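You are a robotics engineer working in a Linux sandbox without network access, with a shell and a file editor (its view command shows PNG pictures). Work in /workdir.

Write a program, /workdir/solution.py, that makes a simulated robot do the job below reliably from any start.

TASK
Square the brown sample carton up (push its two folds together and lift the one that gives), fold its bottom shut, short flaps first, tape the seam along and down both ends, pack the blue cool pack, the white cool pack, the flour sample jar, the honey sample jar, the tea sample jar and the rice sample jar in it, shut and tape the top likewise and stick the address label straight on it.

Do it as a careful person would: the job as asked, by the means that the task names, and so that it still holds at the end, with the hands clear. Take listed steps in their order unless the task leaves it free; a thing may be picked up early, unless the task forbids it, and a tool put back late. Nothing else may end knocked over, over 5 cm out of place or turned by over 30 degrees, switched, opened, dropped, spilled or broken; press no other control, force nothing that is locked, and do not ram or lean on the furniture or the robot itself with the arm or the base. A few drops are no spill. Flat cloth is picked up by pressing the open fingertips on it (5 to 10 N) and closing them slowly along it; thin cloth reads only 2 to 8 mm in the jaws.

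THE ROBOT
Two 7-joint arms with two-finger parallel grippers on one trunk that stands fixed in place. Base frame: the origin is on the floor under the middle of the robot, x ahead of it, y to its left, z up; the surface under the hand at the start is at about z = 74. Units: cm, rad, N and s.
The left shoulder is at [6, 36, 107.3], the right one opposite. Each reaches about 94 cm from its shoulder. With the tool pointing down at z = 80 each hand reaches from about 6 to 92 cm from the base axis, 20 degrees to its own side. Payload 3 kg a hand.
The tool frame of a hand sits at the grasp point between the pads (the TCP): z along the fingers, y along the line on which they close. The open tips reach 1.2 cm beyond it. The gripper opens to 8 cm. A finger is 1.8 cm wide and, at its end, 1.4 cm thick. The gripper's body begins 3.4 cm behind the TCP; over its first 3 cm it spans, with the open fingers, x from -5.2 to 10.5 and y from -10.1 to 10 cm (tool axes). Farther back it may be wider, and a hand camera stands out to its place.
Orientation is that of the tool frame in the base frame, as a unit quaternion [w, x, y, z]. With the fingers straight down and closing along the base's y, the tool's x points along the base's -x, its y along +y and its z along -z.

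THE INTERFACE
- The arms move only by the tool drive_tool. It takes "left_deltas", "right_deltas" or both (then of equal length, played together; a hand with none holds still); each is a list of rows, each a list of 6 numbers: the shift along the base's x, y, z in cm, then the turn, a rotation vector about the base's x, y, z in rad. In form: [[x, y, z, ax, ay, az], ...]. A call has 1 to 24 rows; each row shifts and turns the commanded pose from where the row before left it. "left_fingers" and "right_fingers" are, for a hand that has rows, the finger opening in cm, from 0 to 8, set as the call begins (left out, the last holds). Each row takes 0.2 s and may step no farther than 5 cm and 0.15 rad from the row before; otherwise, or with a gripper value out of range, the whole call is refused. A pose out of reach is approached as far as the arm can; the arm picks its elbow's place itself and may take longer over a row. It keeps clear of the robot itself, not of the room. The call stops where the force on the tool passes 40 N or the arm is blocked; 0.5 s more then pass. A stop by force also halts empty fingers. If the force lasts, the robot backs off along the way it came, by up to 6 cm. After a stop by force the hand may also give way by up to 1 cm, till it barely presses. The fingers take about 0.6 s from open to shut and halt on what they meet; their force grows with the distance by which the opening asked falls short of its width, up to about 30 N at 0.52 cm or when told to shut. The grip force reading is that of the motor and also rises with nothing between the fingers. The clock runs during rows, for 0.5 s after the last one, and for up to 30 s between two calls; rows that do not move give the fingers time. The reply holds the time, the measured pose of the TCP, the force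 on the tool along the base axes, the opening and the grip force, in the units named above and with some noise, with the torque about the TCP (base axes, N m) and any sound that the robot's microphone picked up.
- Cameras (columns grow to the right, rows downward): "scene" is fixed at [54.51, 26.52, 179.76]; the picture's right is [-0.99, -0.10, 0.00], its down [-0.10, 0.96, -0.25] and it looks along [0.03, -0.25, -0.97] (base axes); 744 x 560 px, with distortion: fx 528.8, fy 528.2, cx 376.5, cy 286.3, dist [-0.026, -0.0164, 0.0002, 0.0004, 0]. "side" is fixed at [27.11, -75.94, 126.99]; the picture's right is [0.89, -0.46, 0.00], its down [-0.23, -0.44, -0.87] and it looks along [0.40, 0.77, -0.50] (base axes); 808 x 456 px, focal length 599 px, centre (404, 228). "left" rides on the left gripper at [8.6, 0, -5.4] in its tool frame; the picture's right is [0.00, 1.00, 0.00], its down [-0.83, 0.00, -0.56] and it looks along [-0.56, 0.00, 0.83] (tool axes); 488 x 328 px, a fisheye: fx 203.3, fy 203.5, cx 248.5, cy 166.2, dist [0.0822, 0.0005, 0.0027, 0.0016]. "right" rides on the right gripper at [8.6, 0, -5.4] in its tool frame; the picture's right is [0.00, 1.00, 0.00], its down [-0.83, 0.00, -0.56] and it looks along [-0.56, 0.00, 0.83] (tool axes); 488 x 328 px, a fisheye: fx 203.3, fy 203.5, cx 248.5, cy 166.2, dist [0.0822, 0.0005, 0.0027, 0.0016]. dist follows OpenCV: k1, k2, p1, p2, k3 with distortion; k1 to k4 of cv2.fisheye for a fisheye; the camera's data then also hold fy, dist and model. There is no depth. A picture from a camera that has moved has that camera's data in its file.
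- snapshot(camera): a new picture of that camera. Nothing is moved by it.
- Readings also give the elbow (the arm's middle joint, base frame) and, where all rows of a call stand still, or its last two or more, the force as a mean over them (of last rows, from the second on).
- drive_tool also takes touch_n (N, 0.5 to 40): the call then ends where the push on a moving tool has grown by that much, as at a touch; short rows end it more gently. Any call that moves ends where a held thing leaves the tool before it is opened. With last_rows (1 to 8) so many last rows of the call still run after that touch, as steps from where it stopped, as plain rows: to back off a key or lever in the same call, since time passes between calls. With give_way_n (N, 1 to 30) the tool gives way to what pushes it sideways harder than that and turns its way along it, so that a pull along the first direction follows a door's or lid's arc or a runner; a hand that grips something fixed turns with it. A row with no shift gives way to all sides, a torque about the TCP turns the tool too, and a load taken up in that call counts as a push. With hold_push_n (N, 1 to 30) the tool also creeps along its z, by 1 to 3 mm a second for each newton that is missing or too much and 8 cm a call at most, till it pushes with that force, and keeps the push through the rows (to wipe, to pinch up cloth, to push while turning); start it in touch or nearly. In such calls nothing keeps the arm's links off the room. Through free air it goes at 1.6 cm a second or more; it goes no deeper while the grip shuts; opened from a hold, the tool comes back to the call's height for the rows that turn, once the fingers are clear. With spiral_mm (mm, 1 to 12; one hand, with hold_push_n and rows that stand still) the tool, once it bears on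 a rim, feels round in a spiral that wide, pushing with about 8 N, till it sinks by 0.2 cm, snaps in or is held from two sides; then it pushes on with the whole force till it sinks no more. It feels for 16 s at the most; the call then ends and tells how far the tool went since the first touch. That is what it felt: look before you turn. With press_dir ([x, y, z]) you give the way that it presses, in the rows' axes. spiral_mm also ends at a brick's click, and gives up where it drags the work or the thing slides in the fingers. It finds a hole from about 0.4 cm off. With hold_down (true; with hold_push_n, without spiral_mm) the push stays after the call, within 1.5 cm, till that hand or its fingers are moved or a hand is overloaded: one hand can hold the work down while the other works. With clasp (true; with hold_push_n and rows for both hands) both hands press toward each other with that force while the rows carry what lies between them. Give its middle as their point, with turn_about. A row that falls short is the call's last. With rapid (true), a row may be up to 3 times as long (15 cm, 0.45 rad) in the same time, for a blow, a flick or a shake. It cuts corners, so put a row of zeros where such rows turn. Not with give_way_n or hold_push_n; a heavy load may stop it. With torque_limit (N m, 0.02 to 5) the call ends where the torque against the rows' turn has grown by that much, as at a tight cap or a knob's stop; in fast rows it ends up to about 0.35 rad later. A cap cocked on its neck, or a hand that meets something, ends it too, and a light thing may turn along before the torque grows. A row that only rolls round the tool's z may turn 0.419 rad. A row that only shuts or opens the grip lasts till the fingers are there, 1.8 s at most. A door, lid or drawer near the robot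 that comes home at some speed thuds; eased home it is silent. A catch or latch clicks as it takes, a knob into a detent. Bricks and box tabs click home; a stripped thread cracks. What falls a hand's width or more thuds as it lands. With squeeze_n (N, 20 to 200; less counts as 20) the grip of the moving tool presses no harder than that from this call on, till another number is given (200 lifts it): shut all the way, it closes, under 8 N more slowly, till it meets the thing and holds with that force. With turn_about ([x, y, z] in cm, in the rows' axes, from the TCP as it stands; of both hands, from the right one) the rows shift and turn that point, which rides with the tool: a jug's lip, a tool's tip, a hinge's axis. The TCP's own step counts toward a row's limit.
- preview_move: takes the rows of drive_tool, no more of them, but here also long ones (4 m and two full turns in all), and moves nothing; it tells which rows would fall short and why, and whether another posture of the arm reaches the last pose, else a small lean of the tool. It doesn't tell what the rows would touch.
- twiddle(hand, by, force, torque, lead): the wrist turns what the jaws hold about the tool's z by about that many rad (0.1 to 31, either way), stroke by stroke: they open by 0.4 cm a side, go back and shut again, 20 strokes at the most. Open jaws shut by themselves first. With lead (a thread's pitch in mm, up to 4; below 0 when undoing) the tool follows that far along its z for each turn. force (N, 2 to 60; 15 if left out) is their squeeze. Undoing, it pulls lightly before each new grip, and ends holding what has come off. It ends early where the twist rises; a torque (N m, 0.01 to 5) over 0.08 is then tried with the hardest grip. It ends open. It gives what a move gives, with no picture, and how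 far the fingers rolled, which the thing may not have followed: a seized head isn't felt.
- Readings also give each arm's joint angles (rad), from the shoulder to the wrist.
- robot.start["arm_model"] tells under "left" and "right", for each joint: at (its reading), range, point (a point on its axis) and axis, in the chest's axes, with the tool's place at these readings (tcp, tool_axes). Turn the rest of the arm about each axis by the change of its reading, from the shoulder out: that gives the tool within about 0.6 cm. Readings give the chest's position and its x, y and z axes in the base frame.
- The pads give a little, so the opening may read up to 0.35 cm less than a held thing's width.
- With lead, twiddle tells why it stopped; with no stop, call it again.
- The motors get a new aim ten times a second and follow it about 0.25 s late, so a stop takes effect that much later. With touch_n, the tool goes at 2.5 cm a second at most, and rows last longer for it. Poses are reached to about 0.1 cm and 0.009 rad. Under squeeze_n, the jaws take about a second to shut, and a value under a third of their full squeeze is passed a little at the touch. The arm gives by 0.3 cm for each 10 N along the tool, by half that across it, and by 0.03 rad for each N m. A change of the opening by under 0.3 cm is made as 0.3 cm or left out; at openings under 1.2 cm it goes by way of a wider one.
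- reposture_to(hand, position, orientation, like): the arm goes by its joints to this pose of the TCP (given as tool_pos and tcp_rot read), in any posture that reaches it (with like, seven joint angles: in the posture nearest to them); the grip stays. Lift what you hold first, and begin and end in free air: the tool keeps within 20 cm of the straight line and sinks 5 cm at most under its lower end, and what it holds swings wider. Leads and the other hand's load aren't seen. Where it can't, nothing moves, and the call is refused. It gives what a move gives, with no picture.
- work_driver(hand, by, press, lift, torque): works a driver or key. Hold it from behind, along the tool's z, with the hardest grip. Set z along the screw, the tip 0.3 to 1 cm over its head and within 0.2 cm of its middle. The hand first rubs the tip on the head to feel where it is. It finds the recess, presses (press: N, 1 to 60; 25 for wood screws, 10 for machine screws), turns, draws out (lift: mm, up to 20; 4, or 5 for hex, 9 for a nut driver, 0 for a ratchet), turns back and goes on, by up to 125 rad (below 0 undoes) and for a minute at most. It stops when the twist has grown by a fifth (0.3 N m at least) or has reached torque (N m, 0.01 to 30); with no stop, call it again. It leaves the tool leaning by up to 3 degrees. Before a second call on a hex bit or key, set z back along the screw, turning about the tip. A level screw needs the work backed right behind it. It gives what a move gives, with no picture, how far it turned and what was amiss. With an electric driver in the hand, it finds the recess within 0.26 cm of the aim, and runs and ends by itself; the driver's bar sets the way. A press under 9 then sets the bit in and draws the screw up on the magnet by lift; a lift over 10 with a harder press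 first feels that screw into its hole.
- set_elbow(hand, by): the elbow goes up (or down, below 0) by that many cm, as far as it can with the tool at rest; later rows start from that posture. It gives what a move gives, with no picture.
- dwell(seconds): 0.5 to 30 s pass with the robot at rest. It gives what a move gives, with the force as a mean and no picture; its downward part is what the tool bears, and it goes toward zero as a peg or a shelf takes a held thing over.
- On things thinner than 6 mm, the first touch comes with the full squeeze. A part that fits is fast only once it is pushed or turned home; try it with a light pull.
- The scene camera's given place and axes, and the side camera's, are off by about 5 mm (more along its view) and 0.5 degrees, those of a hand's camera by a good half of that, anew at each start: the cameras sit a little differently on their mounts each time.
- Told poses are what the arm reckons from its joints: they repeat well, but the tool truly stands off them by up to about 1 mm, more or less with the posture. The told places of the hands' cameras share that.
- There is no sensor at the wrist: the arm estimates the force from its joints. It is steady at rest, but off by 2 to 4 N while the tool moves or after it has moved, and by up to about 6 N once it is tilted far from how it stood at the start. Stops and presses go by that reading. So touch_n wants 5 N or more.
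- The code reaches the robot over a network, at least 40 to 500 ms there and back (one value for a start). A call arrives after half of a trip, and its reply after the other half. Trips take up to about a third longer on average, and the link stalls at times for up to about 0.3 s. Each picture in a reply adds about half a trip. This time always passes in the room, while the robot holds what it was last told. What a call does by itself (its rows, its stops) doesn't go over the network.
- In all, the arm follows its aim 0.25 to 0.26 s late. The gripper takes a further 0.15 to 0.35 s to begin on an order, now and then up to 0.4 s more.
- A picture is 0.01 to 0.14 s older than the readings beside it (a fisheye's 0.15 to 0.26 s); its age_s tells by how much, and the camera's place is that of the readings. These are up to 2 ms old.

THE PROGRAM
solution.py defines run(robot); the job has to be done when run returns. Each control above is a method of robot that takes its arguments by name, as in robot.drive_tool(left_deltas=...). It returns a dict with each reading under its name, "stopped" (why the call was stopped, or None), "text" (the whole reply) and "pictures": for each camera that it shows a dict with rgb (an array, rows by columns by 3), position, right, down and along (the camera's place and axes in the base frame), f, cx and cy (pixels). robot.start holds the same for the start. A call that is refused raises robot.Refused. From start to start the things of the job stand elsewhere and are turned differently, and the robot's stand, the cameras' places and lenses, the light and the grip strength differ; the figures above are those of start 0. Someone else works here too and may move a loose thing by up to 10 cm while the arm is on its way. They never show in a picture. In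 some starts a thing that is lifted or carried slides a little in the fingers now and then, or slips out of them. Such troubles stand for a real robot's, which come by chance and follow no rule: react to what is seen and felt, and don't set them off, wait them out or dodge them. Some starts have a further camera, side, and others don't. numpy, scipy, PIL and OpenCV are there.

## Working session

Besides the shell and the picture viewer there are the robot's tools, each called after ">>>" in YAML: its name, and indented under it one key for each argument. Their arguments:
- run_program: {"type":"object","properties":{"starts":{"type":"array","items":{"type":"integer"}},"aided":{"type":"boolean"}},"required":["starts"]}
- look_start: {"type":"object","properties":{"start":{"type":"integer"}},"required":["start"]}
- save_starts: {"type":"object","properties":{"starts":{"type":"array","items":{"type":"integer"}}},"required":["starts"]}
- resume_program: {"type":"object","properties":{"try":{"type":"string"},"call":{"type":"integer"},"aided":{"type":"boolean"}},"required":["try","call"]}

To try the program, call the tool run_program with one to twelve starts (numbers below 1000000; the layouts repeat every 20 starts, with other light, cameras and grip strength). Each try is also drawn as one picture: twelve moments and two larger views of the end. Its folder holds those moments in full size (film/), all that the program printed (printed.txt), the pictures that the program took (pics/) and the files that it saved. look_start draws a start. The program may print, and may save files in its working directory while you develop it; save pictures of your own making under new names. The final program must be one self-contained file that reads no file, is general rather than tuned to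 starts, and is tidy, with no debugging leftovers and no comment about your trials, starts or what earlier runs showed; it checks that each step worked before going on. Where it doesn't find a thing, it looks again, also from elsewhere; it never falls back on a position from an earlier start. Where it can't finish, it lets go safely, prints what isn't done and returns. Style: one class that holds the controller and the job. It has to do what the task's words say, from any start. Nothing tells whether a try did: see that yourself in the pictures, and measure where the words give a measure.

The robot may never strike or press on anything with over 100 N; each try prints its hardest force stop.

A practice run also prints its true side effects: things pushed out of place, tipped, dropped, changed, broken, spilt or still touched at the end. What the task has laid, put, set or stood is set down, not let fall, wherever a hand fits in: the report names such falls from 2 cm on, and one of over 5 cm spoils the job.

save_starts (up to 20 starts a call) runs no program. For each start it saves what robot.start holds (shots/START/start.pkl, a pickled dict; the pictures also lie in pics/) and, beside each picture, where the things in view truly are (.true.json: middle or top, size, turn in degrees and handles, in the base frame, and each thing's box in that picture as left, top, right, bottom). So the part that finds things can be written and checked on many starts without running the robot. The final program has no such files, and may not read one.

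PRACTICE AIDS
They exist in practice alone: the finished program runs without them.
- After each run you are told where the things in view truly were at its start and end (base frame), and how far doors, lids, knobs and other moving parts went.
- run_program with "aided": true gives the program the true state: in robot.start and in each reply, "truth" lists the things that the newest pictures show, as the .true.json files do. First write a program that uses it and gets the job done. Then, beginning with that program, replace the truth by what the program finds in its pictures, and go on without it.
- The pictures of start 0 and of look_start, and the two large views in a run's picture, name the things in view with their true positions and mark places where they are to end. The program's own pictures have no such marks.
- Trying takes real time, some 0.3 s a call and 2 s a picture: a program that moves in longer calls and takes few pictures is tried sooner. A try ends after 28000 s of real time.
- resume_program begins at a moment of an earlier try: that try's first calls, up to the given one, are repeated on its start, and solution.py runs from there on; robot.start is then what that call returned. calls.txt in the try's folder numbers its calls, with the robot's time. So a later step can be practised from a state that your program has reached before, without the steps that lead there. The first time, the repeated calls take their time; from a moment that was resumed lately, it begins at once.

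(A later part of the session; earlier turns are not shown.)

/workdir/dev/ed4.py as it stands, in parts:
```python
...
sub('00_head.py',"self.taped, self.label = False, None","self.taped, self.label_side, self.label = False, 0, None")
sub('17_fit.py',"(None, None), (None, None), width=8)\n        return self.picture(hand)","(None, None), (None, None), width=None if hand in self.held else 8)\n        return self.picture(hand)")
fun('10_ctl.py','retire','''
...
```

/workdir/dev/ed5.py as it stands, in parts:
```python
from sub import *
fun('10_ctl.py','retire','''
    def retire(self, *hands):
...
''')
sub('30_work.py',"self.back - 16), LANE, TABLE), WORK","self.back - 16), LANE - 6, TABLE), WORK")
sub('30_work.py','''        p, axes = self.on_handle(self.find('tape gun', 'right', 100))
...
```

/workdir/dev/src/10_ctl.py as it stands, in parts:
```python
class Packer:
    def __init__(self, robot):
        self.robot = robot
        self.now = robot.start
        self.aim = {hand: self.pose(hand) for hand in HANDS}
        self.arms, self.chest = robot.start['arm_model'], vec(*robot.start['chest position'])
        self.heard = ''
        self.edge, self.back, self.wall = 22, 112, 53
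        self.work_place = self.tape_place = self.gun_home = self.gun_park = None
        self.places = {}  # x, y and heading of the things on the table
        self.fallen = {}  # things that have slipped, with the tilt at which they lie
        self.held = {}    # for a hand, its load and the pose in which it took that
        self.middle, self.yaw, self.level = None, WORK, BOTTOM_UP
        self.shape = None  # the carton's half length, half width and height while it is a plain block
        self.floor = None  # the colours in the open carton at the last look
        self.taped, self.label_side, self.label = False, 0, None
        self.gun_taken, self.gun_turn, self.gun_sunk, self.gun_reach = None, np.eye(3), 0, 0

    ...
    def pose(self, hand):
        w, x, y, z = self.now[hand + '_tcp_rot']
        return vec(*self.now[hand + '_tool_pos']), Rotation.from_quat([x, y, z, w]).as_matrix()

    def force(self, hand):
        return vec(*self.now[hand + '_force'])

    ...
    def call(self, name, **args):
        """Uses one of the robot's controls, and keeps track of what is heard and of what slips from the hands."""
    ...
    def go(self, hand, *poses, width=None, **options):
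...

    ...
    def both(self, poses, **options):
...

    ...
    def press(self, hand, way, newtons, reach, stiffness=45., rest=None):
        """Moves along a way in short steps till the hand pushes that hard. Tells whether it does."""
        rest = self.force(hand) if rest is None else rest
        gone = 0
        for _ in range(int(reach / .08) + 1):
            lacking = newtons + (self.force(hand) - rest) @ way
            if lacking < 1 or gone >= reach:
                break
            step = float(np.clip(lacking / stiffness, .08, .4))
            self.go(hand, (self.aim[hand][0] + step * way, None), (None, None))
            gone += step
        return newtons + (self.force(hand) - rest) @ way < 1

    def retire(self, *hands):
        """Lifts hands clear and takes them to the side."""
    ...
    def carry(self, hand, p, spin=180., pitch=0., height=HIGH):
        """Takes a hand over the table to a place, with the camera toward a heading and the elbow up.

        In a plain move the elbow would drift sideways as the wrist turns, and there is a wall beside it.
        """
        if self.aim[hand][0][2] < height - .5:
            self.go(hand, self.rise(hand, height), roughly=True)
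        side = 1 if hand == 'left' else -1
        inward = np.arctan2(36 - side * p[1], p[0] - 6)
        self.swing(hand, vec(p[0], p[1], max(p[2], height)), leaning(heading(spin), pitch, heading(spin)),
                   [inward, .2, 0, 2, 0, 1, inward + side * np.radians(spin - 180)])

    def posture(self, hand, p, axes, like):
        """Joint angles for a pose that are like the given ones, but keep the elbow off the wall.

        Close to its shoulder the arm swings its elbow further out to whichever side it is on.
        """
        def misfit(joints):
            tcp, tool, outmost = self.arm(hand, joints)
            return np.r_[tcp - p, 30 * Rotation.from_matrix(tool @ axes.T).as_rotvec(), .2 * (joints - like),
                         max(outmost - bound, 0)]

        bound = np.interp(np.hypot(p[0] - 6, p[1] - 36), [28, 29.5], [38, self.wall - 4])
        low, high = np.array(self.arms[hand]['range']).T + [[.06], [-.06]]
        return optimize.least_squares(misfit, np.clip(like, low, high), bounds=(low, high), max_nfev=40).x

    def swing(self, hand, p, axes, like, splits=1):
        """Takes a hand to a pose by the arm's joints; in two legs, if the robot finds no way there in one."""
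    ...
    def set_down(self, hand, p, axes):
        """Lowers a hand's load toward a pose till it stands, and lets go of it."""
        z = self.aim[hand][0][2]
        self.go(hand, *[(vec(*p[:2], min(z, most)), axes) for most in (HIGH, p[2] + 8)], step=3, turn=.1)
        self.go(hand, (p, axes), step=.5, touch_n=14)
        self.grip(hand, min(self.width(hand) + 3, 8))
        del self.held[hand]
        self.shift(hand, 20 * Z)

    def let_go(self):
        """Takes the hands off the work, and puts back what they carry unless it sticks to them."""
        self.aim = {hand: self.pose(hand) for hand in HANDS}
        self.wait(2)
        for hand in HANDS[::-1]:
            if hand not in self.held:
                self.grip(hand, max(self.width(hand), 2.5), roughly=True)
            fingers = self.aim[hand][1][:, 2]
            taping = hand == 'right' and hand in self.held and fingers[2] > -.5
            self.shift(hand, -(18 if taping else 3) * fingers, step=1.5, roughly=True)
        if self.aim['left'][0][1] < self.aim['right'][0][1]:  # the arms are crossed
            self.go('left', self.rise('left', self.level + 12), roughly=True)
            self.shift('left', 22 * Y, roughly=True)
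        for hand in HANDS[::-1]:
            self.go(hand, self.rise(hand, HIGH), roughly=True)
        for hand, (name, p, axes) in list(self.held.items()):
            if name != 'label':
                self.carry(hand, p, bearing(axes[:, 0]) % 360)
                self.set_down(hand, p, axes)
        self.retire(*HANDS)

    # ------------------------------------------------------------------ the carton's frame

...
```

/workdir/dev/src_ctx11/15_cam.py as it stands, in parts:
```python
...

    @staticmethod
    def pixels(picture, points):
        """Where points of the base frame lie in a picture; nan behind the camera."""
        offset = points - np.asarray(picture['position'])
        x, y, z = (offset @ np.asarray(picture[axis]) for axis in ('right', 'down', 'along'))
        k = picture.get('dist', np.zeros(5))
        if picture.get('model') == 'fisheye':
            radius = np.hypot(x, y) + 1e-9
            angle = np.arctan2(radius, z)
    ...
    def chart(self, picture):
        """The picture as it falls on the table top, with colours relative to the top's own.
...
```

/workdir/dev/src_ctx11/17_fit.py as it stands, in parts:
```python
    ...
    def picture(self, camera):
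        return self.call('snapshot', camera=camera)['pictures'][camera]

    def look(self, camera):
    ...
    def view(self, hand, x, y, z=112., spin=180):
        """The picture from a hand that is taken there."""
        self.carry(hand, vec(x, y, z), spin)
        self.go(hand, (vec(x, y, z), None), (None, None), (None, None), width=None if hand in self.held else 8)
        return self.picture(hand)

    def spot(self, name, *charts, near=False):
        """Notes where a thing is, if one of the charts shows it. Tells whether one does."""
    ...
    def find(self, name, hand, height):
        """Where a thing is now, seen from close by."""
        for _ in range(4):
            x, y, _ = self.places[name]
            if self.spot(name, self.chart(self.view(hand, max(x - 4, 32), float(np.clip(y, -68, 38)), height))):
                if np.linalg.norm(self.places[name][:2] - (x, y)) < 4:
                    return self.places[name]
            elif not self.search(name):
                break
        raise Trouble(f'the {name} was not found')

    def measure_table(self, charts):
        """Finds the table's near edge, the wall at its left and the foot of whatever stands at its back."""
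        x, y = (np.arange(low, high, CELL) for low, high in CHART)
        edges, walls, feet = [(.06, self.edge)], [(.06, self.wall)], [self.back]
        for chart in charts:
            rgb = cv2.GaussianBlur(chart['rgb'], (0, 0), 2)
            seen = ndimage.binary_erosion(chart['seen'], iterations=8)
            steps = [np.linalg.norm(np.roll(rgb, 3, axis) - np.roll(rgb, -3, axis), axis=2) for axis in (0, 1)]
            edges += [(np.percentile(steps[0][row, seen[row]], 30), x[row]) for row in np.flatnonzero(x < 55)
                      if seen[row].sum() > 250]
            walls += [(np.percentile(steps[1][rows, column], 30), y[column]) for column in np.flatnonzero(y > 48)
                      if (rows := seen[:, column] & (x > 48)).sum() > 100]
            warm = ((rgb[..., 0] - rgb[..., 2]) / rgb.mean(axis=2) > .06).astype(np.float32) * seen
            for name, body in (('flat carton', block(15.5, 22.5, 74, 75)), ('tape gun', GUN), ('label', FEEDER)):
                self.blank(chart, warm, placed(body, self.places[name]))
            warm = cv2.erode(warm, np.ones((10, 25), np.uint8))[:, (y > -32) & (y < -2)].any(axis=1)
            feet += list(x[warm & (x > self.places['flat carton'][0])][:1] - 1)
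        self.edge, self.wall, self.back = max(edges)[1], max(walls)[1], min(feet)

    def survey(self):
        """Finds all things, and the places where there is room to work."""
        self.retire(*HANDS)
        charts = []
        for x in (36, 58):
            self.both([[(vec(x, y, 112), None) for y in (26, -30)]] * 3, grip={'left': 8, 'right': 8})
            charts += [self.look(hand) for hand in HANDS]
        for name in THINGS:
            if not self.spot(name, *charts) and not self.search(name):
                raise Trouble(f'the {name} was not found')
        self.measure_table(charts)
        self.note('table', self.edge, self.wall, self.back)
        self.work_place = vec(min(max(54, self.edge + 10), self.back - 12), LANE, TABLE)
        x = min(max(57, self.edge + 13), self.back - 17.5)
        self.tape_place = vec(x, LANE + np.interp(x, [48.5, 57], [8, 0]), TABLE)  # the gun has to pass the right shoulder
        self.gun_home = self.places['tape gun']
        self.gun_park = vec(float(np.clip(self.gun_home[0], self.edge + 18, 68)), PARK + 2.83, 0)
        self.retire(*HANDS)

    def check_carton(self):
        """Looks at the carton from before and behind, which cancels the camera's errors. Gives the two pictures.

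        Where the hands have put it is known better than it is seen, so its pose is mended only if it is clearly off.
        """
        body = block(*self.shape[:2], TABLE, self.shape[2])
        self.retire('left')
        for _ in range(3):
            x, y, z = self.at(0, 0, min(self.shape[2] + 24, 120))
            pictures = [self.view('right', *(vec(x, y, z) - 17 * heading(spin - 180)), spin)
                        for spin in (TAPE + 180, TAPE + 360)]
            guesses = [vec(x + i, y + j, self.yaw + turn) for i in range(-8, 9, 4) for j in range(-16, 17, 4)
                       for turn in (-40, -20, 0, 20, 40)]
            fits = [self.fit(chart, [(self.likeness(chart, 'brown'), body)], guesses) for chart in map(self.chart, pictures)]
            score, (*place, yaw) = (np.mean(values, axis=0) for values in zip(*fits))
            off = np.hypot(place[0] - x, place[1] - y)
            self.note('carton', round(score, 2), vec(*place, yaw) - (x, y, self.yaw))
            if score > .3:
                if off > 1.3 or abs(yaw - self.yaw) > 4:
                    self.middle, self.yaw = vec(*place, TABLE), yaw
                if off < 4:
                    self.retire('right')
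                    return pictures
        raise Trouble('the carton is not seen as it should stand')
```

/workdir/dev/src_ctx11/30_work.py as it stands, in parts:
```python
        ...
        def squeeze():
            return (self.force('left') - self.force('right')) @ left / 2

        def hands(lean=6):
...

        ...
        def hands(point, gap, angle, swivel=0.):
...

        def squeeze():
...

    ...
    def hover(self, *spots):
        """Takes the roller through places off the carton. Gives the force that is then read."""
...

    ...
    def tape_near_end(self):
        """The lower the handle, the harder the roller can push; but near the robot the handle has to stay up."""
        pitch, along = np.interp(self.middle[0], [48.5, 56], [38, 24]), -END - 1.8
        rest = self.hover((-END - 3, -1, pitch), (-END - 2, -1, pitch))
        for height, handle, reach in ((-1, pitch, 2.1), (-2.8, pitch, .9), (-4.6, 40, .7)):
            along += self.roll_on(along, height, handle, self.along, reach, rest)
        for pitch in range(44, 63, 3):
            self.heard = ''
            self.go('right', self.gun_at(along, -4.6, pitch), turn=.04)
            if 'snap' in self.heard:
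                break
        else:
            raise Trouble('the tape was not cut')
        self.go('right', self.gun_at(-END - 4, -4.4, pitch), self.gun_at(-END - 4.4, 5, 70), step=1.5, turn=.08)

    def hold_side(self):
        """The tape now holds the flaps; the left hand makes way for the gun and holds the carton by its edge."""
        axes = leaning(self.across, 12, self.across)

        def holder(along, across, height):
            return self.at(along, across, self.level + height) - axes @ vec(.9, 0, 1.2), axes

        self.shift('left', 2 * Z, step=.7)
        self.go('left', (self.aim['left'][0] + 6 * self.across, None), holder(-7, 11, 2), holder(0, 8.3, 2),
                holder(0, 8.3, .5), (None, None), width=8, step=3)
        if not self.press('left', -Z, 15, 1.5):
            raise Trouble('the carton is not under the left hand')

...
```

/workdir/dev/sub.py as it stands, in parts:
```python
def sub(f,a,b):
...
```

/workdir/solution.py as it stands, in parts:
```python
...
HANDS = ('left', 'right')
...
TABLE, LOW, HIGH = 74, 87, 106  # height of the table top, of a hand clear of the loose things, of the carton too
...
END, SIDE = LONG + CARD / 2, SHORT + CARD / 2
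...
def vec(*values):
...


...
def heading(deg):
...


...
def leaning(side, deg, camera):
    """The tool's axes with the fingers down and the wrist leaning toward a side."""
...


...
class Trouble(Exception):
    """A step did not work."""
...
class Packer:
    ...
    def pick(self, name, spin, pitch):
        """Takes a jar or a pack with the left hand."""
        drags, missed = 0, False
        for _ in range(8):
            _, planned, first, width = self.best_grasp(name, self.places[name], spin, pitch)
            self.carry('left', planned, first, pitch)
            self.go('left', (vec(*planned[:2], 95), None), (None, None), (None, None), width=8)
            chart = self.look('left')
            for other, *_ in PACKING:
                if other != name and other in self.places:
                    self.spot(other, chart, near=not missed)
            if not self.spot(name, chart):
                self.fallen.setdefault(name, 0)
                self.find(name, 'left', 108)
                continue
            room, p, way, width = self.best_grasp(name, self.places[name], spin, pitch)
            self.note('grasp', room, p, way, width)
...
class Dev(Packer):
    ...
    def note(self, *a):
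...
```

```bash
cd /workdir/dev; cat > ed6.py <<'E'
from sub import *
sub('10_ctl.py', """        self.heard = ''
        self.edge""", """        self.heard = ''
        self.mounts = {hand: 0 * X for hand in HANDS}  # how far the hands' cameras sit from their told places
        self.edge""")
sub('10_ctl.py', '''Tells whether it does."""
        rest = self.force(hand) if''', '''Tells whether it meets something."""
        rest = self.force(hand) if''')
sub('10_ctl.py', "return newtons + (self.force(hand) - rest) @ way < 1", "return (rest - self.force(hand)) @ way > .7 * newtons")
sub('10_ctl.py', "self.swing(hand, vec(p[0], p[1], max(p[2], height)), leaning(heading(spin), pitch, heading(spin)),\n                   [inward",
 "self.swing(hand, self.in_reach(hand, *p[:2], max(p[2], height)), leaning(heading(spin), pitch, heading(spin)),\n                   [inward")
sub('10_ctl.py', '''    def posture(self''', '''    @staticmethod
    def in_reach(hand, x, y, z):
        """The place at that height and nearest to x and y that a hand reaches with its fingers down."""
        shoulder = vec(6, 36 if hand == 'left' else -36, z)
        offset = vec(x, y, z) - shoulder
        return shoulder + offset * min(1, np.sqrt(79.5 ** 2 - (z - 86) ** 2) / np.linalg.norm(offset))

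    def posture(self''')
sub('10_ctl.py', "*[(vec(*p[:2], min(z, most)), axes) for most in (HIGH, p[2] + 8)], step=3, turn=.1)",
  "*[(self.in_reach(hand, *p[:2], min(z, most)), axes) for most in (HIGH, p[2] + 8)], step=3, turn=.1)")
sub('17_fit.py', """        return self.call('snapshot', camera=camera)['pictures'][camera]
""", """        picture = self.call('snapshot', camera=camera)['pictures'][camera]
        return {**picture, 'position': picture['position'] + self.pose(camera)[1] @ self.mounts[camera]}
""")
sub('17_fit.py', """        self.carry(hand, vec(x, y, z), spin)
        self.go(hand, (vec(x, y, z), None), (None, None)""", """        p = self.in_reach(hand, x, y, z)
        self.carry(hand, p, spin)
        self.go(hand, (p, None), (None, None)""")
sub('17_fit.py', '''    def measure_table(self''', '''    def calibrate(self):
        """Looks at a jar from opposite sides: half of the difference is how far the left camera sits off."""
        jars = [name for name in self.places if 'jar' in name]
        for name in sorted(jars, key=lambda name: np.linalg.norm(self.places[name][:2] - (56, 24))):
            x, y, _ = self.places[name]
            seen = [self.places[name] * (1, 1, 0) for spin in (0, 180)
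                    if self.spot(name, self.chart(self.view('left', x, y, 95, spin)))]
            if len(seen) == 2 and np.linalg.norm(seen[0] - seen[1]) < 2.5:
                self.mounts['left'] = self.mounts['left'] + (seen[0] - seen[1]) / 2 @ self.pose('left')[1]
                self.note('mount', self.mounts['left'])
                return

    def measure_table(self''')
sub('17_fit.py', "LANE + np.interp(x, [48.5, 57], [8, 0]), TABLE)", "LANE + np.interp(x, [48.5, 58], [10, 0]), TABLE)")
sub('17_fit.py', """        self.retire(*HANDS)

    def check_carton""", """        self.retire('right')
        self.calibrate()
        self.retire('left')

    def check_carton""")
sub('30_work.py', """        for _ in range(4):
            far = far + .2 * left
            self.both([hands()] * 2)
            if squeeze() - rest > 28:
                raise Trouble('the fold does not give')
""", """        for _ in range(8):
            far = far + .2 * left
            self.both([hands()] * 2)
            if squeeze() - rest > 16:
                break
""")
sub('30_work.py', "self.press('left', -Z, 15, 1.5)", "self.press('left', -Z, 15, 2.2)")
sub('30_work.py', "rest = self.hover((-END - 3, -1, pitch), (-END - 2, -1, pitch))", "rest = self.hover((-END - 2.7, -1, pitch), (-END - 2, -1, pitch))")
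sub('17_fit.py', "\n\n\n    @staticmethod\n    def likeness", "\n\n    @staticmethod\n    def likeness") if False else None
E
python3 ed6.py; head -c 60 src/17_fit.py | cat -A | head -3; tail -c 120 src/15_cam.py | cat -A | tail -3; ./b notruth budget=1300; grep -n "def in_reach" -A5 ../solution.py
```

```text
$
    @staticmethod$
    def likeness(chart, colour):$
ay(cell) * CELL + np.array(CHART)[:, 0]), TABLE)$
        return eye + (fallen - eye) * (eye[2] - z) / (eye[2] - TABLE)$
$
246:    def in_reach(hand, x, y, z):
247-        """The place at that height and nearest to x and y that a hand reaches with its fingers down."""
248-        shoulder = vec(6, 36 if hand == 'left' else -36, z)
249-        offset = vec(x, y, z) - shoulder
250-        return shoulder + offset * min(1, np.sqrt(79.5 ** 2 - (z - 86) ** 2) / np.linalg.norm(offset))
251-
```

```bash
cd /workdir/dev; sed -i '1{/^$/d}' src/17_fit.py; ./b notruth budget=1300
```

```text
(no output)
```

>>> run_program:
  starts: [120,122,124,125,126,129,132,133,134,135,136,138]
  aided: true

```text
start 120: the program ran to its end; ended at 1235 s after 642 calls; force stops 0; side effects: none; picture: runs/069_start120/film.png
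truly, at the start (base frame, cm): brown sample carton middle [64.1, -9.6, 74.2], turned -91.0 degrees; blue cool pack middle [56.9, 22.4, 75.2], turned 174.0 degrees; brown sample carton inside top [59.6, -9.5, 82.8], turned -91.0 degrees; white cool pack middle [66.5, 29.7, 75.2], turned -96.0 degrees; flour sample jar middle [47.8, 0.6, 76.0], turned 0.0 degrees; honey sample jar middle [60.6, 39.3, 76.0], turned -96.0 degrees; tea sample jar middle [63.7, 9.2, 76.0], turned -168.0 degrees; rice sample jar middle [65.0, 20.2, 76.0], turned 169.0 degrees; address label middle [79.0, 12.3, 81.5], turned -68.0 degrees; brown sample carton front bottom flap middle [54.7, -9.4, 74.2], turned to 0.0 degrees (shut 90.0, open 0.0); brown sample carton back bottom flap middle [54.5, -26.4, 75.2], turned to 0.0 degrees (shut 90.0, open 0.0); brown sample carton left bottom flap middle [55.1, -5.9, 74.9], turned to 0.0 degrees (shut 90.0, open 0.0); brown sample carton right bottom flap middle [54.9, -30.0, 74.5], turned to -0.0 degrees (shut 90.0, open 0.0); brown sample carton back wall middle [63.9, -26.5, 75.2], turned to 178.0 degrees (shut 90.0, open 0.0); brown sample carton left wall middle [64.1, -6.0, 74.9], turned to 2.0 degrees (shut 90.0, open 0.0); brown sample carton right wall middle [63.9, -30.1, 74.5], turned to 2.0 degrees (shut 90.0, open 0.0)
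truly, at the end (base frame, cm): brown sample carton middle [55.3, -12.1, 79.2], turned 20.0 degrees; address label middle [56.6, -16.4, 84.5], turned -70.0 degrees; brown sample carton left top flap middle [50.9, -22.9, 83.9], turned to 89.9 degrees (shut 90.0, open 0.0); brown sample carton back top flap middle [59.9, -24.3, 84.3], turned to 89.8 degrees (shut 90.0, open 0.0); brown sample carton left wall middle [46.9, -24.4, 79.2], turned to 89.6 degrees (shut 90.0, open 0.0); brown sample carton back wall middle [61.4, -28.4, 79.2], turned to 90.4 degrees (shut 90.0, open 0.0); brown sample carton front top flap middle [56.8, -16.1, 84.3], turned to 90.1 degrees (shut 90.0, open 0.0); brown sample carton right top flap middle [65.7, -17.5, 83.9], turned to 89.9 degrees (shut 90.0, open 0.0); red tape gun middle [73.8, -55.9, 76.9], turned -9.0 degrees; brown sample carton back bottom flap middle [59.9, -24.3, 74.2], turned to 90.0 degrees (shut 90.0, open 0.0)
truly, parts that move: brown sample carton front bottom flap turns from 90 (shut) to 0 (open) degrees: 0 at the start, 0 to 90.3 on the way, 90 at the end; brown sample carton back bottom flap turns from 90 (shut) to 0 (open) degrees: 0 at the start, -0.1 to 90.3 on the way, 90 at the end; brown sample carton left bottom flap turns from 90 (shut) to 0 (open) degrees: 0 at the start, 0 to 143.1 on the way, 89.7 at the end; brown sample carton right bottom flap turns from 90 (shut) to 0 (open) degrees: -0 at the start, -0 to 147.8 on the way, 89.7 at the end; brown sample carton back wall turns from 90 (shut) to 0 (open) degrees: 178 at the start, 46.6 to 178 on the way, 90.4 at the end; brown sample carton left wall turns from 90 (shut) to 0 (open) degrees: 2 at the start, 2 to 133.4 on the way, 89.6 at the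 end; brown sample carton right wall turns from 90 (shut) to 0 (open) degrees: 2 at the start, 2 to 133.4 on the way, 89.6 at the end; brown sample carton back top flap turns from 90 (shut) to 0 (open) degrees: 0 at the start, -7.3 to 90.3 on the way, 89.8 at the end

start 122: the program ran to its end; ended at 1547 s after 785 calls; force stops 0; side effects: none; picture: runs/069_start122/film.png
truly, at the start (base frame, cm): brown sample carton middle [52.5, -5.7, 74.2], turned -88.0 degrees; blue cool pack middle [50.2, 21.9, 75.2], turned -26.0 degrees; brown sample carton inside top [48.0, -5.8, 82.8], turned -88.0 degrees; white cool pack middle [68.3, 32.2, 75.2], turned 154.0 degrees; flour sample jar middle [43.7, 13.0, 76.0], turned -93.0 degrees; honey sample jar middle [52.3, 36.8, 76.0], turned -82.0 degrees; tea sample jar middle [78.6, 5.1, 76.0], turned -75.0 degrees; rice sample jar middle [61.1, 12.6, 76.0], turned 64.0 degrees; address label middle [75.0, 18.3, 81.5], turned -89.0 degrees; brown sample carton back top flap middle [62.4, -22.3, 75.2], turned to 0.0 degrees (shut 90.0, open 0.0); brown sample carton right top flap middle [62.2, -25.8, 74.5], turned to -0.0 degrees (shut 90.0, open 0.0); brown sample carton front top flap middle [61.8, -5.3, 74.2], turned to 0.0 degrees (shut 90.0, open 0.0); brown sample carton back wall middle [53.1, -22.6, 75.2], turned to 178.0 degrees (shut 90.0, open 0.0); brown sample carton left top flap middle [61.3, -1.8, 74.9], turned to 0.0 degrees (shut 90.0, open 0.0); brown sample carton right wall middle [53.2, -26.2, 74.5], turned to 2.0 degrees (shut 90.0, open 0.0); brown sample carton left wall middle [52.3, -2.1, 74.9], turned to 2.0 degrees (shut 90.0, open 0.0)
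truly, at the end (base frame, cm): brown sample carton middle [54.2, -11.2, 79.2], turned 20.0 degrees; tea sample jar middle [56.0, 21.5, 76.3], turned -148.0 degrees; address label middle [56.0, -14.9, 84.5], turned -69.0 degrees; brown sample carton left top flap middle [50.0, -21.9, 83.9], turned to 89.8 degrees (shut 90.0, open 0.0); brown sample carton back top flap middle [59.1, -23.3, 84.3], turned to 89.8 degrees (shut 90.0, open 0.0); red tape gun middle [64.4, -53.9, 76.9], turned -7.0 degrees; brown sample carton back wall middle [60.6, -27.3, 79.2], turned to 91.3 degrees (shut 90.0, open 0.0); brown sample carton left wall middle [46.0, -23.5, 79.2], turned to 88.7 degrees (shut 90.0, open 0.0); brown sample carton front top flap middle [55.7, -15.2, 84.3], turned to 90.1 degrees (shut 90.0, open 0.0); brown sample carton right top flap middle [64.8, -16.6, 83.9], turned to 89.8 degrees (shut 90.0, open 0.0)
truly, parts that move: brown sample carton back top flap turns from 90 (shut) to 0 (open) degrees: 0 at the start, -7 to 90.3 on the way, 89.8 at the end; brown sample carton right top flap turns from 90 (shut) to 0 (open) degrees: -0 at the start, -1.5 to 114.5 on the way, 89.8 at the end; brown sample carton front top flap turns from 90 (shut) to 0 (open) degrees: 0 at the start, -1 to 90.3 on the way, 90.1 at the end; brown sample carton back wall turns from 90 (shut) to 0 (open) degrees: 178 at the start, 48.8 to 178 on the way, 91.3 at the end; brown sample carton left top flap turns from 90 (shut) to 0 (open) degrees: 0 at the start, -1.5 to 117.4 on the way, 89.8 at the end; brown sample carton right wall turns from 90 (shut) to 0 (open) degrees: 2 at the start, 2 to 131.2 on the way, 88.7 at the end; brown sample carton left wall turns from 90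 (shut) to 0 (open) degrees: 2 at the start, 2 to 125.3 on the way, 88.7 at the end; brown sample carton right bottom flap turns from 90 (shut) to 0 (open) degrees: -0 at the start, -0 to 146.5 on the way, 89.7 at the end

start 124: the program ran to its end; ended at 1405 s after 629 calls; force stops 0; side effects: none; picture: runs/069_start124/film.png
truly, at the start (base frame, cm): blue cool pack middle [44.9, 25.4, 75.2], turned 62.0 degrees; brown sample carton inside top [56.0, -2.9, 82.8], turned -111.0 degrees; white cool pack middle [58.5, 39.0, 75.2], turned 32.0 degrees; flour sample jar middle [43.5, 8.2, 76.0], turned 131.0 degrees; honey sample jar middle [42.5, 41.1, 76.0], turned -32.0 degrees; tea sample jar middle [54.7, 15.8, 76.0], turned -158.0 degrees; rice sample jar middle [57.2, 25.0, 76.0], turned -60.0 degrees; address label middle [70.1, 21.8, 81.5], turned -89.0 degrees; leaflet middle [87.0, -9.5, 87.3], turned -108.0 degrees; brown sample carton left top flap middle [69.9, -4.5, 74.9], turned to 0.0 degrees (shut 90.0, open 0.0); brown sample carton left wall middle [61.5, -1.3, 74.9], turned to 2.0 degrees (shut 90.0, open 0.0); brown sample carton front top flap middle [68.9, -7.9, 74.2], turned to 0.0 degrees (shut 90.0, open 0.0); brown sample carton left bottom flap middle [53.1, 2.0, 74.9], turned to 0.0 degrees (shut 90.0, open 0.0); brown sample carton front bottom flap middle [51.5, -1.1, 74.2], turned to 0.0 degrees (shut 90.0, open 0.0); brown sample carton back top flap middle [62.8, -23.8, 75.2], turned to 0.0 degrees (shut 90.0, open 0.0); brown sample carton back wall middle [54.1, -20.4, 75.2], turned to 178.0 degrees (shut 90.0, open 0.0)
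truly, at the end (base frame, cm): brown sample carton middle [52.9, -8.7, 79.2], turned 21.0 degrees; address label middle [53.7, -13.2, 84.5], turned -70.0 degrees; brown sample carton back top flap middle [57.5, -21.0, 84.3], turned to 89.7 degrees (shut 90.0, open 0.0); brown sample carton left top flap middle [48.6, -19.6, 83.9], turned to 89.8 degrees (shut 90.0, open 0.0); red tape gun middle [67.0, -48.5, 76.9], turned 24.0 degrees; brown sample carton back wall middle [59.1, -25.0, 79.2], turned to 90.1 degrees (shut 90.0, open 0.0); brown sample carton left wall middle [44.6, -21.2, 79.2], turned to 89.9 degrees (shut 90.0, open 0.0); label feeder middle [72.7, 21.9, 77.7], turned -89.0 degrees; brown sample carton front top flap middle [54.5, -12.8, 84.3], turned to 90.1 degrees (shut 90.0, open 0.0)
truly, parts that move: brown sample carton left top flap turns from 90 (shut) to 0 (open) degrees: 0 at the start, -1.5 to 117.1 on the way, 89.8 at the end; brown sample carton left wall turns from 90 (shut) to 0 (open) degrees: 2 at the start, 2 to 135 on the way, 89.9 at the end; brown sample carton front top flap turns from 90 (shut) to 0 (open) degrees: 0 at the start, -1 to 90.3 on the way, 90.1 at the end; brown sample carton left bottom flap turns from 90 (shut) to 0 (open) degrees: 0 at the start, 0 to 145.7 on the way, 89.7 at the end; brown sample carton front bottom flap turns from 90 (shut) to 0 (open) degrees: 0 at the start, 0 to 90.3 on the way, 90 at the end; brown sample carton back top flap turns from 90 (shut) to 0 (open) degrees: 0 at the start, -5.2 to 90.3 on the way, 89.7 at the end; brown sample carton back wall turns from 90 (shut) to 0 (open) degrees: 178 at the start, 45 to 178 on the way, 90.1 at the end; brown sample carton right wall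 turns from 90 (shut) to 0 (open) degrees: 2 at the start, 2 to 135 on the way, 89.9 at the end

start 125: the program ran to its end; ended at 1304 s after 632 calls; force stops 0; side effects: none; picture: runs/069_start125/film.png
truly, at the start (base frame, cm): brown sample carton middle [62.2, -9.3, 74.2], turned -99.0 degrees; blue cool pack middle [43.1, 29.0, 75.2], turned 154.0 degrees; brown sample carton inside top [57.8, -8.6, 82.8], turned -99.0 degrees; white cool pack middle [59.4, 38.8, 75.2], turned 142.0 degrees; flour sample jar middle [43.6, 9.7, 76.0], turned -117.0 degrees; honey sample jar middle [73.2, 26.4, 76.0], turned -91.0 degrees; tea sample jar middle [51.5, 10.1, 76.0], turned 105.0 degrees; rice sample jar middle [60.0, 23.6, 76.0], turned -81.0 degrees; address label middle [67.8, 15.6, 81.5], turned -90.0 degrees; brown sample carton left bottom flap middle [53.9, -4.4, 74.9], turned to 0.0 degrees (shut 90.0, open 0.0); brown sample carton front bottom flap middle [52.9, -7.8, 74.2], turned to 0.0 degrees (shut 90.0, open 0.0); brown sample carton left wall middle [62.8, -5.8, 74.9], turned to 2.0 degrees (shut 90.0, open 0.0); brown sample carton back bottom flap middle [50.2, -24.6, 75.2], turned to 0.0 degrees (shut 90.0, open 0.0); brown sample carton right bottom flap middle [50.1, -28.1, 74.5], turned to -0.0 degrees (shut 90.0, open 0.0); brown sample carton back wall middle [59.5, -26.1, 75.2], turned to 178.0 degrees (shut 90.0, open 0.0); brown sample carton left top flap middle [71.6, -7.3, 74.9], turned to 0.0 degrees (shut 90.0, open 0.0)
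truly, at the end (base frame, cm): brown sample carton middle [54.3, -11.0, 79.2], turned 21.0 degrees; address label middle [55.6, -15.3, 84.5], turned -71.0 degrees; red tape gun middle [53.6, -56.7, 76.9], turned 8.0 degrees; brown sample carton left top flap middle [50.0, -21.9, 83.9], turned to 89.8 degrees (shut 90.0, open 0.0); brown sample carton back top flap middle [58.9, -23.2, 84.3], turned to 89.8 degrees (shut 90.0, open 0.0); brown sample carton back wall middle [60.5, -27.3, 79.2], turned to 90.2 degrees (shut 90.0, open 0.0); brown sample carton left wall middle [46.0, -23.4, 79.2], turned to 89.8 degrees (shut 90.0, open 0.0); label feeder middle [70.4, 15.6, 77.7], turned -90.0 degrees; brown sample carton front top flap middle [55.8, -15.1, 84.3], turned to 90.1 degrees (shut 90.0, open 0.0); brown sample carton right top flap middle [64.8, -16.4, 83.9], turned to 89.8 degrees (shut 90.0, open 0.0)
truly, parts that move: brown sample carton left bottom flap turns from 90 (shut) to 0 (open) degrees: 0 at the start, 0 to 145.3 on the way, 89.7 at the end; brown sample carton front bottom flap turns from 90 (shut) to 0 (open) degrees: 0 at the start, 0 to 90.3 on the way, 90 at the end; brown sample carton left wall turns from 90 (shut) to 0 (open) degrees: 2 at the start, 2 to 134.4 on the way, 89.8 at the end; brown sample carton back bottom flap turns from 90 (shut) to 0 (open) degrees: 0 at the start, 0 to 90.3 on the way, 90 at the end; brown sample carton right bottom flap turns from 90 (shut) to 0 (open) degrees: -0 at the start, -0 to 146.8 on the way, 89.7 at the end; brown sample carton back wall turns from 90 (shut) to 0 (open) degrees: 178 at the start, 45.6 to 178 on the way, 90.2 at the end; brown sample carton left top flap turns from 90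 (shut) to 0 (open) degrees: 0 at the start, -1.5 to 117.1 on the way, 89.8 at the end; brown sample carton right wall turns from 90 (shut) to 0 (open) degrees: 2 at the start, 2 to 134.4 on the way, 89.8 at the end

start 126: the program ran to its end; ended at 1440 s after 664 calls; force stops 0; side effects: none; picture: runs/069_start126/film.png
truly, at the start (base frame, cm): brown sample carton middle [43.0, -12.3, 74.2], turned -84.0 degrees; blue cool pack middle [53.6, 31.8, 75.2], turned -148.0 degrees; brown sample carton inside top [38.6, -12.7, 82.8], turned -84.0 degrees; white cool pack middle [35.4, 30.0, 75.2], turned -103.0 degrees; flour sample jar middle [29.1, 2.9, 76.0], turned 32.0 degrees; honey sample jar middle [44.6, 6.3, 76.0], turned -131.0 degrees; tea sample jar middle [28.9, 12.4, 76.0], turned 73.0 degrees; rice sample jar middle [32.7, 22.1, 76.0], turned 178.0 degrees; address label middle [56.3, 14.7, 81.5], turned -92.0 degrees; label feeder middle [58.9, 14.6, 77.7], turned -92.0 degrees; leaflet middle [77.1, -18.9, 87.3], turned -98.0 degrees; brown sample carton back top flap middle [54.1, -28.2, 75.2], turned to 0.0 degrees (shut 90.0, open 0.0); brown sample carton front top flap middle [52.4, -11.3, 74.2], turned to 0.0 degrees (shut 90.0, open 0.0); brown sample carton left top flap middle [51.6, -7.8, 74.9], turned to 0.0 degrees (shut 90.0, open 0.0); brown sample carton back wall middle [44.8, -29.2, 75.2], turned to 178.0 degrees (shut 90.0, open 0.0); brown sample carton right top flap middle [54.1, -31.7, 74.5], turned to -0.0 degrees (shut 90.0, open 0.0)
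truly, at the end (base frame, cm): brown sample carton middle [46.2, -2.2, 79.2], turned 20.0 degrees; address label middle [48.0, -6.4, 84.5], turned -70.0 degrees; red tape gun middle [48.2, -53.9, 76.9], turned -3.0 degrees; label feeder middle [58.9, 14.6, 77.7], turned -92.0 degrees; brown sample carton back top flap middle [50.5, -14.5, 84.3], turned to 89.8 degrees (shut 90.0, open 0.0); brown sample carton back wall middle [52.0, -18.5, 79.2], turned to 89.8 degrees (shut 90.0, open 0.0); brown sample carton front top flap middle [47.7, -6.2, 84.3], turned to 90.1 degrees (shut 90.0, open 0.0); brown sample carton left top flap middle [41.7, -13.0, 83.9], turned to 89.8 degrees (shut 90.0, open 0.0)
truly, parts that move: brown sample carton back top flap turns from 90 (shut) to 0 (open) degrees: 0 at the start, -7.4 to 90.3 on the way, 89.8 at the end; brown sample carton front top flap turns from 90 (shut) to 0 (open) degrees: 0 at the start, -0.9 to 90.3 on the way, 90.1 at the end; brown sample carton left top flap turns from 90 (shut) to 0 (open) degrees: 0 at the start, -1.5 to 118 on the way, 89.8 at the end; brown sample carton back wall turns from 90 (shut) to 0 (open) degrees: 178 at the start, 45.7 to 178 on the way, 89.8 at the end; brown sample carton right top flap turns from 90 (shut) to 0 (open) degrees: -0 at the start, -1.4 to 116 on the way, 89.8 at the end; brown sample carton right wall turns from 90 (shut) to 0 (open) degrees: 2 at the start, 2 to 134.3 on the way, 90.2 at the end; brown sample carton right bottom flap turns from 90 (shut) to 0 (open) degrees: -0 at the start, -0 to 147.7 on the way, 89.7 at the end; brown sample carton back bottom flap turns from 90 (shut) to 0 (open) degrees: 0 at the start, 0 to 90.3 on the way, 90 at the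 end

start 129: the program ran to its end; ended at 1214 s after 619 calls; force stops 0; side effects: none; picture: runs/069_start129/film.png
truly, at the start (base frame, cm): brown sample carton middle [59.0, -8.5, 74.2], turned -90.0 degrees; blue cool pack middle [45.9, 35.7, 75.2], turned -120.0 degrees; brown sample carton inside top [54.5, -8.5, 82.8], turned -90.0 degrees; white cool pack middle [57.3, 36.7, 75.2], turned -44.0 degrees; flour sample jar middle [48.5, 10.0, 76.0], turned -102.0 degrees; honey sample jar middle [44.9, 18.2, 76.0], turned 13.0 degrees; tea sample jar middle [57.0, 10.0, 76.0], turned -75.0 degrees; rice sample jar middle [44.9, 26.5, 76.0], turned 106.0 degrees; address label middle [72.0, 16.5, 81.5], turned -90.0 degrees; brown sample carton left bottom flap middle [50.0, -5.0, 74.9], turned to 0.0 degrees (shut 90.0, open 0.0); brown sample carton front bottom flap middle [49.6, -8.5, 74.2], turned to 0.0 degrees (shut 90.0, open 0.0); brown sample carton left wall middle [59.0, -5.0, 74.9], turned to 2.0 degrees (shut 90.0, open 0.0); brown sample carton back bottom flap middle [49.6, -25.5, 75.2], turned to 0.0 degrees (shut 90.0, open 0.0); brown sample carton right bottom flap middle [50.0, -29.0, 74.5], turned to -0.0 degrees (shut 90.0, open 0.0); brown sample carton left top flap middle [68.0, -5.0, 74.9], turned to 0.0 degrees (shut 90.0, open 0.0); brown sample carton back wall middle [59.0, -25.5, 75.2], turned to 178.0 degrees (shut 90.0, open 0.0)
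truly, at the end (base frame, cm): brown sample carton middle [54.3, -11.1, 79.2], turned 20.0 degrees; address label middle [55.5, -15.4, 84.5], turned -70.0 degrees; red tape gun middle [61.2, -51.2, 76.9], turned 9.0 degrees; brown sample carton left top flap middle [49.9, -21.9, 83.9], turned to 89.9 degrees (shut 90.0, open 0.0); brown sample carton back top flap middle [58.9, -23.3, 84.3], turned to 89.8 degrees (shut 90.0, open 0.0); brown sample carton back wall middle [60.4, -27.4, 79.2], turned to 90.4 degrees (shut 90.0, open 0.0); brown sample carton left wall middle [45.9, -23.4, 79.2], turned to 89.6 degrees (shut 90.0, open 0.0); brown sample carton front top flap middle [55.8, -15.1, 84.3], turned to 90.2 degrees (shut 90.0, open 0.0); label feeder middle [74.6, 16.5, 77.7], turned -90.0 degrees; brown sample carton right top flap middle [64.7, -16.5, 83.9], turned to 89.9 degrees (shut 90.0, open 0.0); brown sample carton back bottom flap middle [58.9, -23.3, 74.2], turned to 90.0 degrees (shut 90.0, open 0.0)
truly, parts that move: brown sample carton left bottom flap turns from 90 (shut) to 0 (open) degrees: 0 at the start, 0 to 142.9 on the way, 89.7 at the end; brown sample carton front bottom flap turns from 90 (shut) to 0 (open) degrees: 0 at the start, 0 to 90.3 on the way, 90 at the end; brown sample carton left wall turns from 90 (shut) to 0 (open) degrees: 2 at the start, 2 to 134.6 on the way, 89.6 at the end; brown sample carton back bottom flap turns from 90 (shut) to 0 (open) degrees: 0 at the start, 0 to 90.3 on the way, 90 at the end; brown sample carton right bottom flap turns from 90 (shut) to 0 (open) degrees: -0 at the start, -0 to 147.5 on the way, 89.7 at the end; brown sample carton left top flap turns from 90 (shut) to 0 (open)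 degrees: 0 at the start, -1.5 to 116.2 on the way, 89.9 at the end; brown sample carton back wall turns from 90 (shut) to 0 (open) degrees: 178 at the start, 45.4 to 178 on the way, 90.4 at the end; brown sample carton right wall turns from 90 (shut) to 0 (open) degrees: 2 at the start, 2 to 134.6 on the way, 89.6 at the end

start 132: the program ran to its end; ended at 1256 s after 652 calls; force stops 0; side effects: none; picture: runs/069_start132/film.png
truly, at the start (base frame, cm): brown sample carton middle [59.0, -8.5, 74.2], turned -90.0 degrees; blue cool pack middle [51.0, 21.5, 75.2], turned 58.0 degrees; brown sample carton inside top [54.5, -8.5, 82.8], turned -90.0 degrees; white cool pack middle [67.6, 32.5, 75.2], turned 92.0 degrees; flour sample jar middle [50.7, 12.0, 76.0], turned -178.0 degrees; honey sample jar middle [56.4, 34.5, 76.0], turned 139.0 degrees; tea sample jar middle [61.7, 8.4, 76.0], turned 8.0 degrees; rice sample jar middle [62.0, 24.7, 76.0], turned -114.0 degrees; address label middle [72.0, 16.5, 81.5], turned -90.0 degrees; brown sample carton back wall middle [59.0, -25.5, 75.2], turned to 178.0 degrees (shut 90.0, open 0.0); brown sample carton back top flap middle [68.4, -25.5, 75.2], turned to 0.0 degrees (shut 90.0, open 0.0); brown sample carton right wall middle [59.0, -29.0, 74.5], turned to 2.0 degrees (shut 90.0, open 0.0); brown sample carton back bottom flap middle [49.6, -25.5, 75.2], turned to 0.0 degrees (shut 90.0, open 0.0); brown sample carton right bottom flap middle [50.0, -29.0, 74.5], turned to -0.0 degrees (shut 90.0, open 0.0); brown sample carton left wall middle [59.0, -5.0, 74.9], turned to 2.0 degrees (shut 90.0, open 0.0); brown sample carton front top flap middle [68.4, -8.5, 74.2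], turned to 0.0 degrees (shut 90.0, open 0.0)
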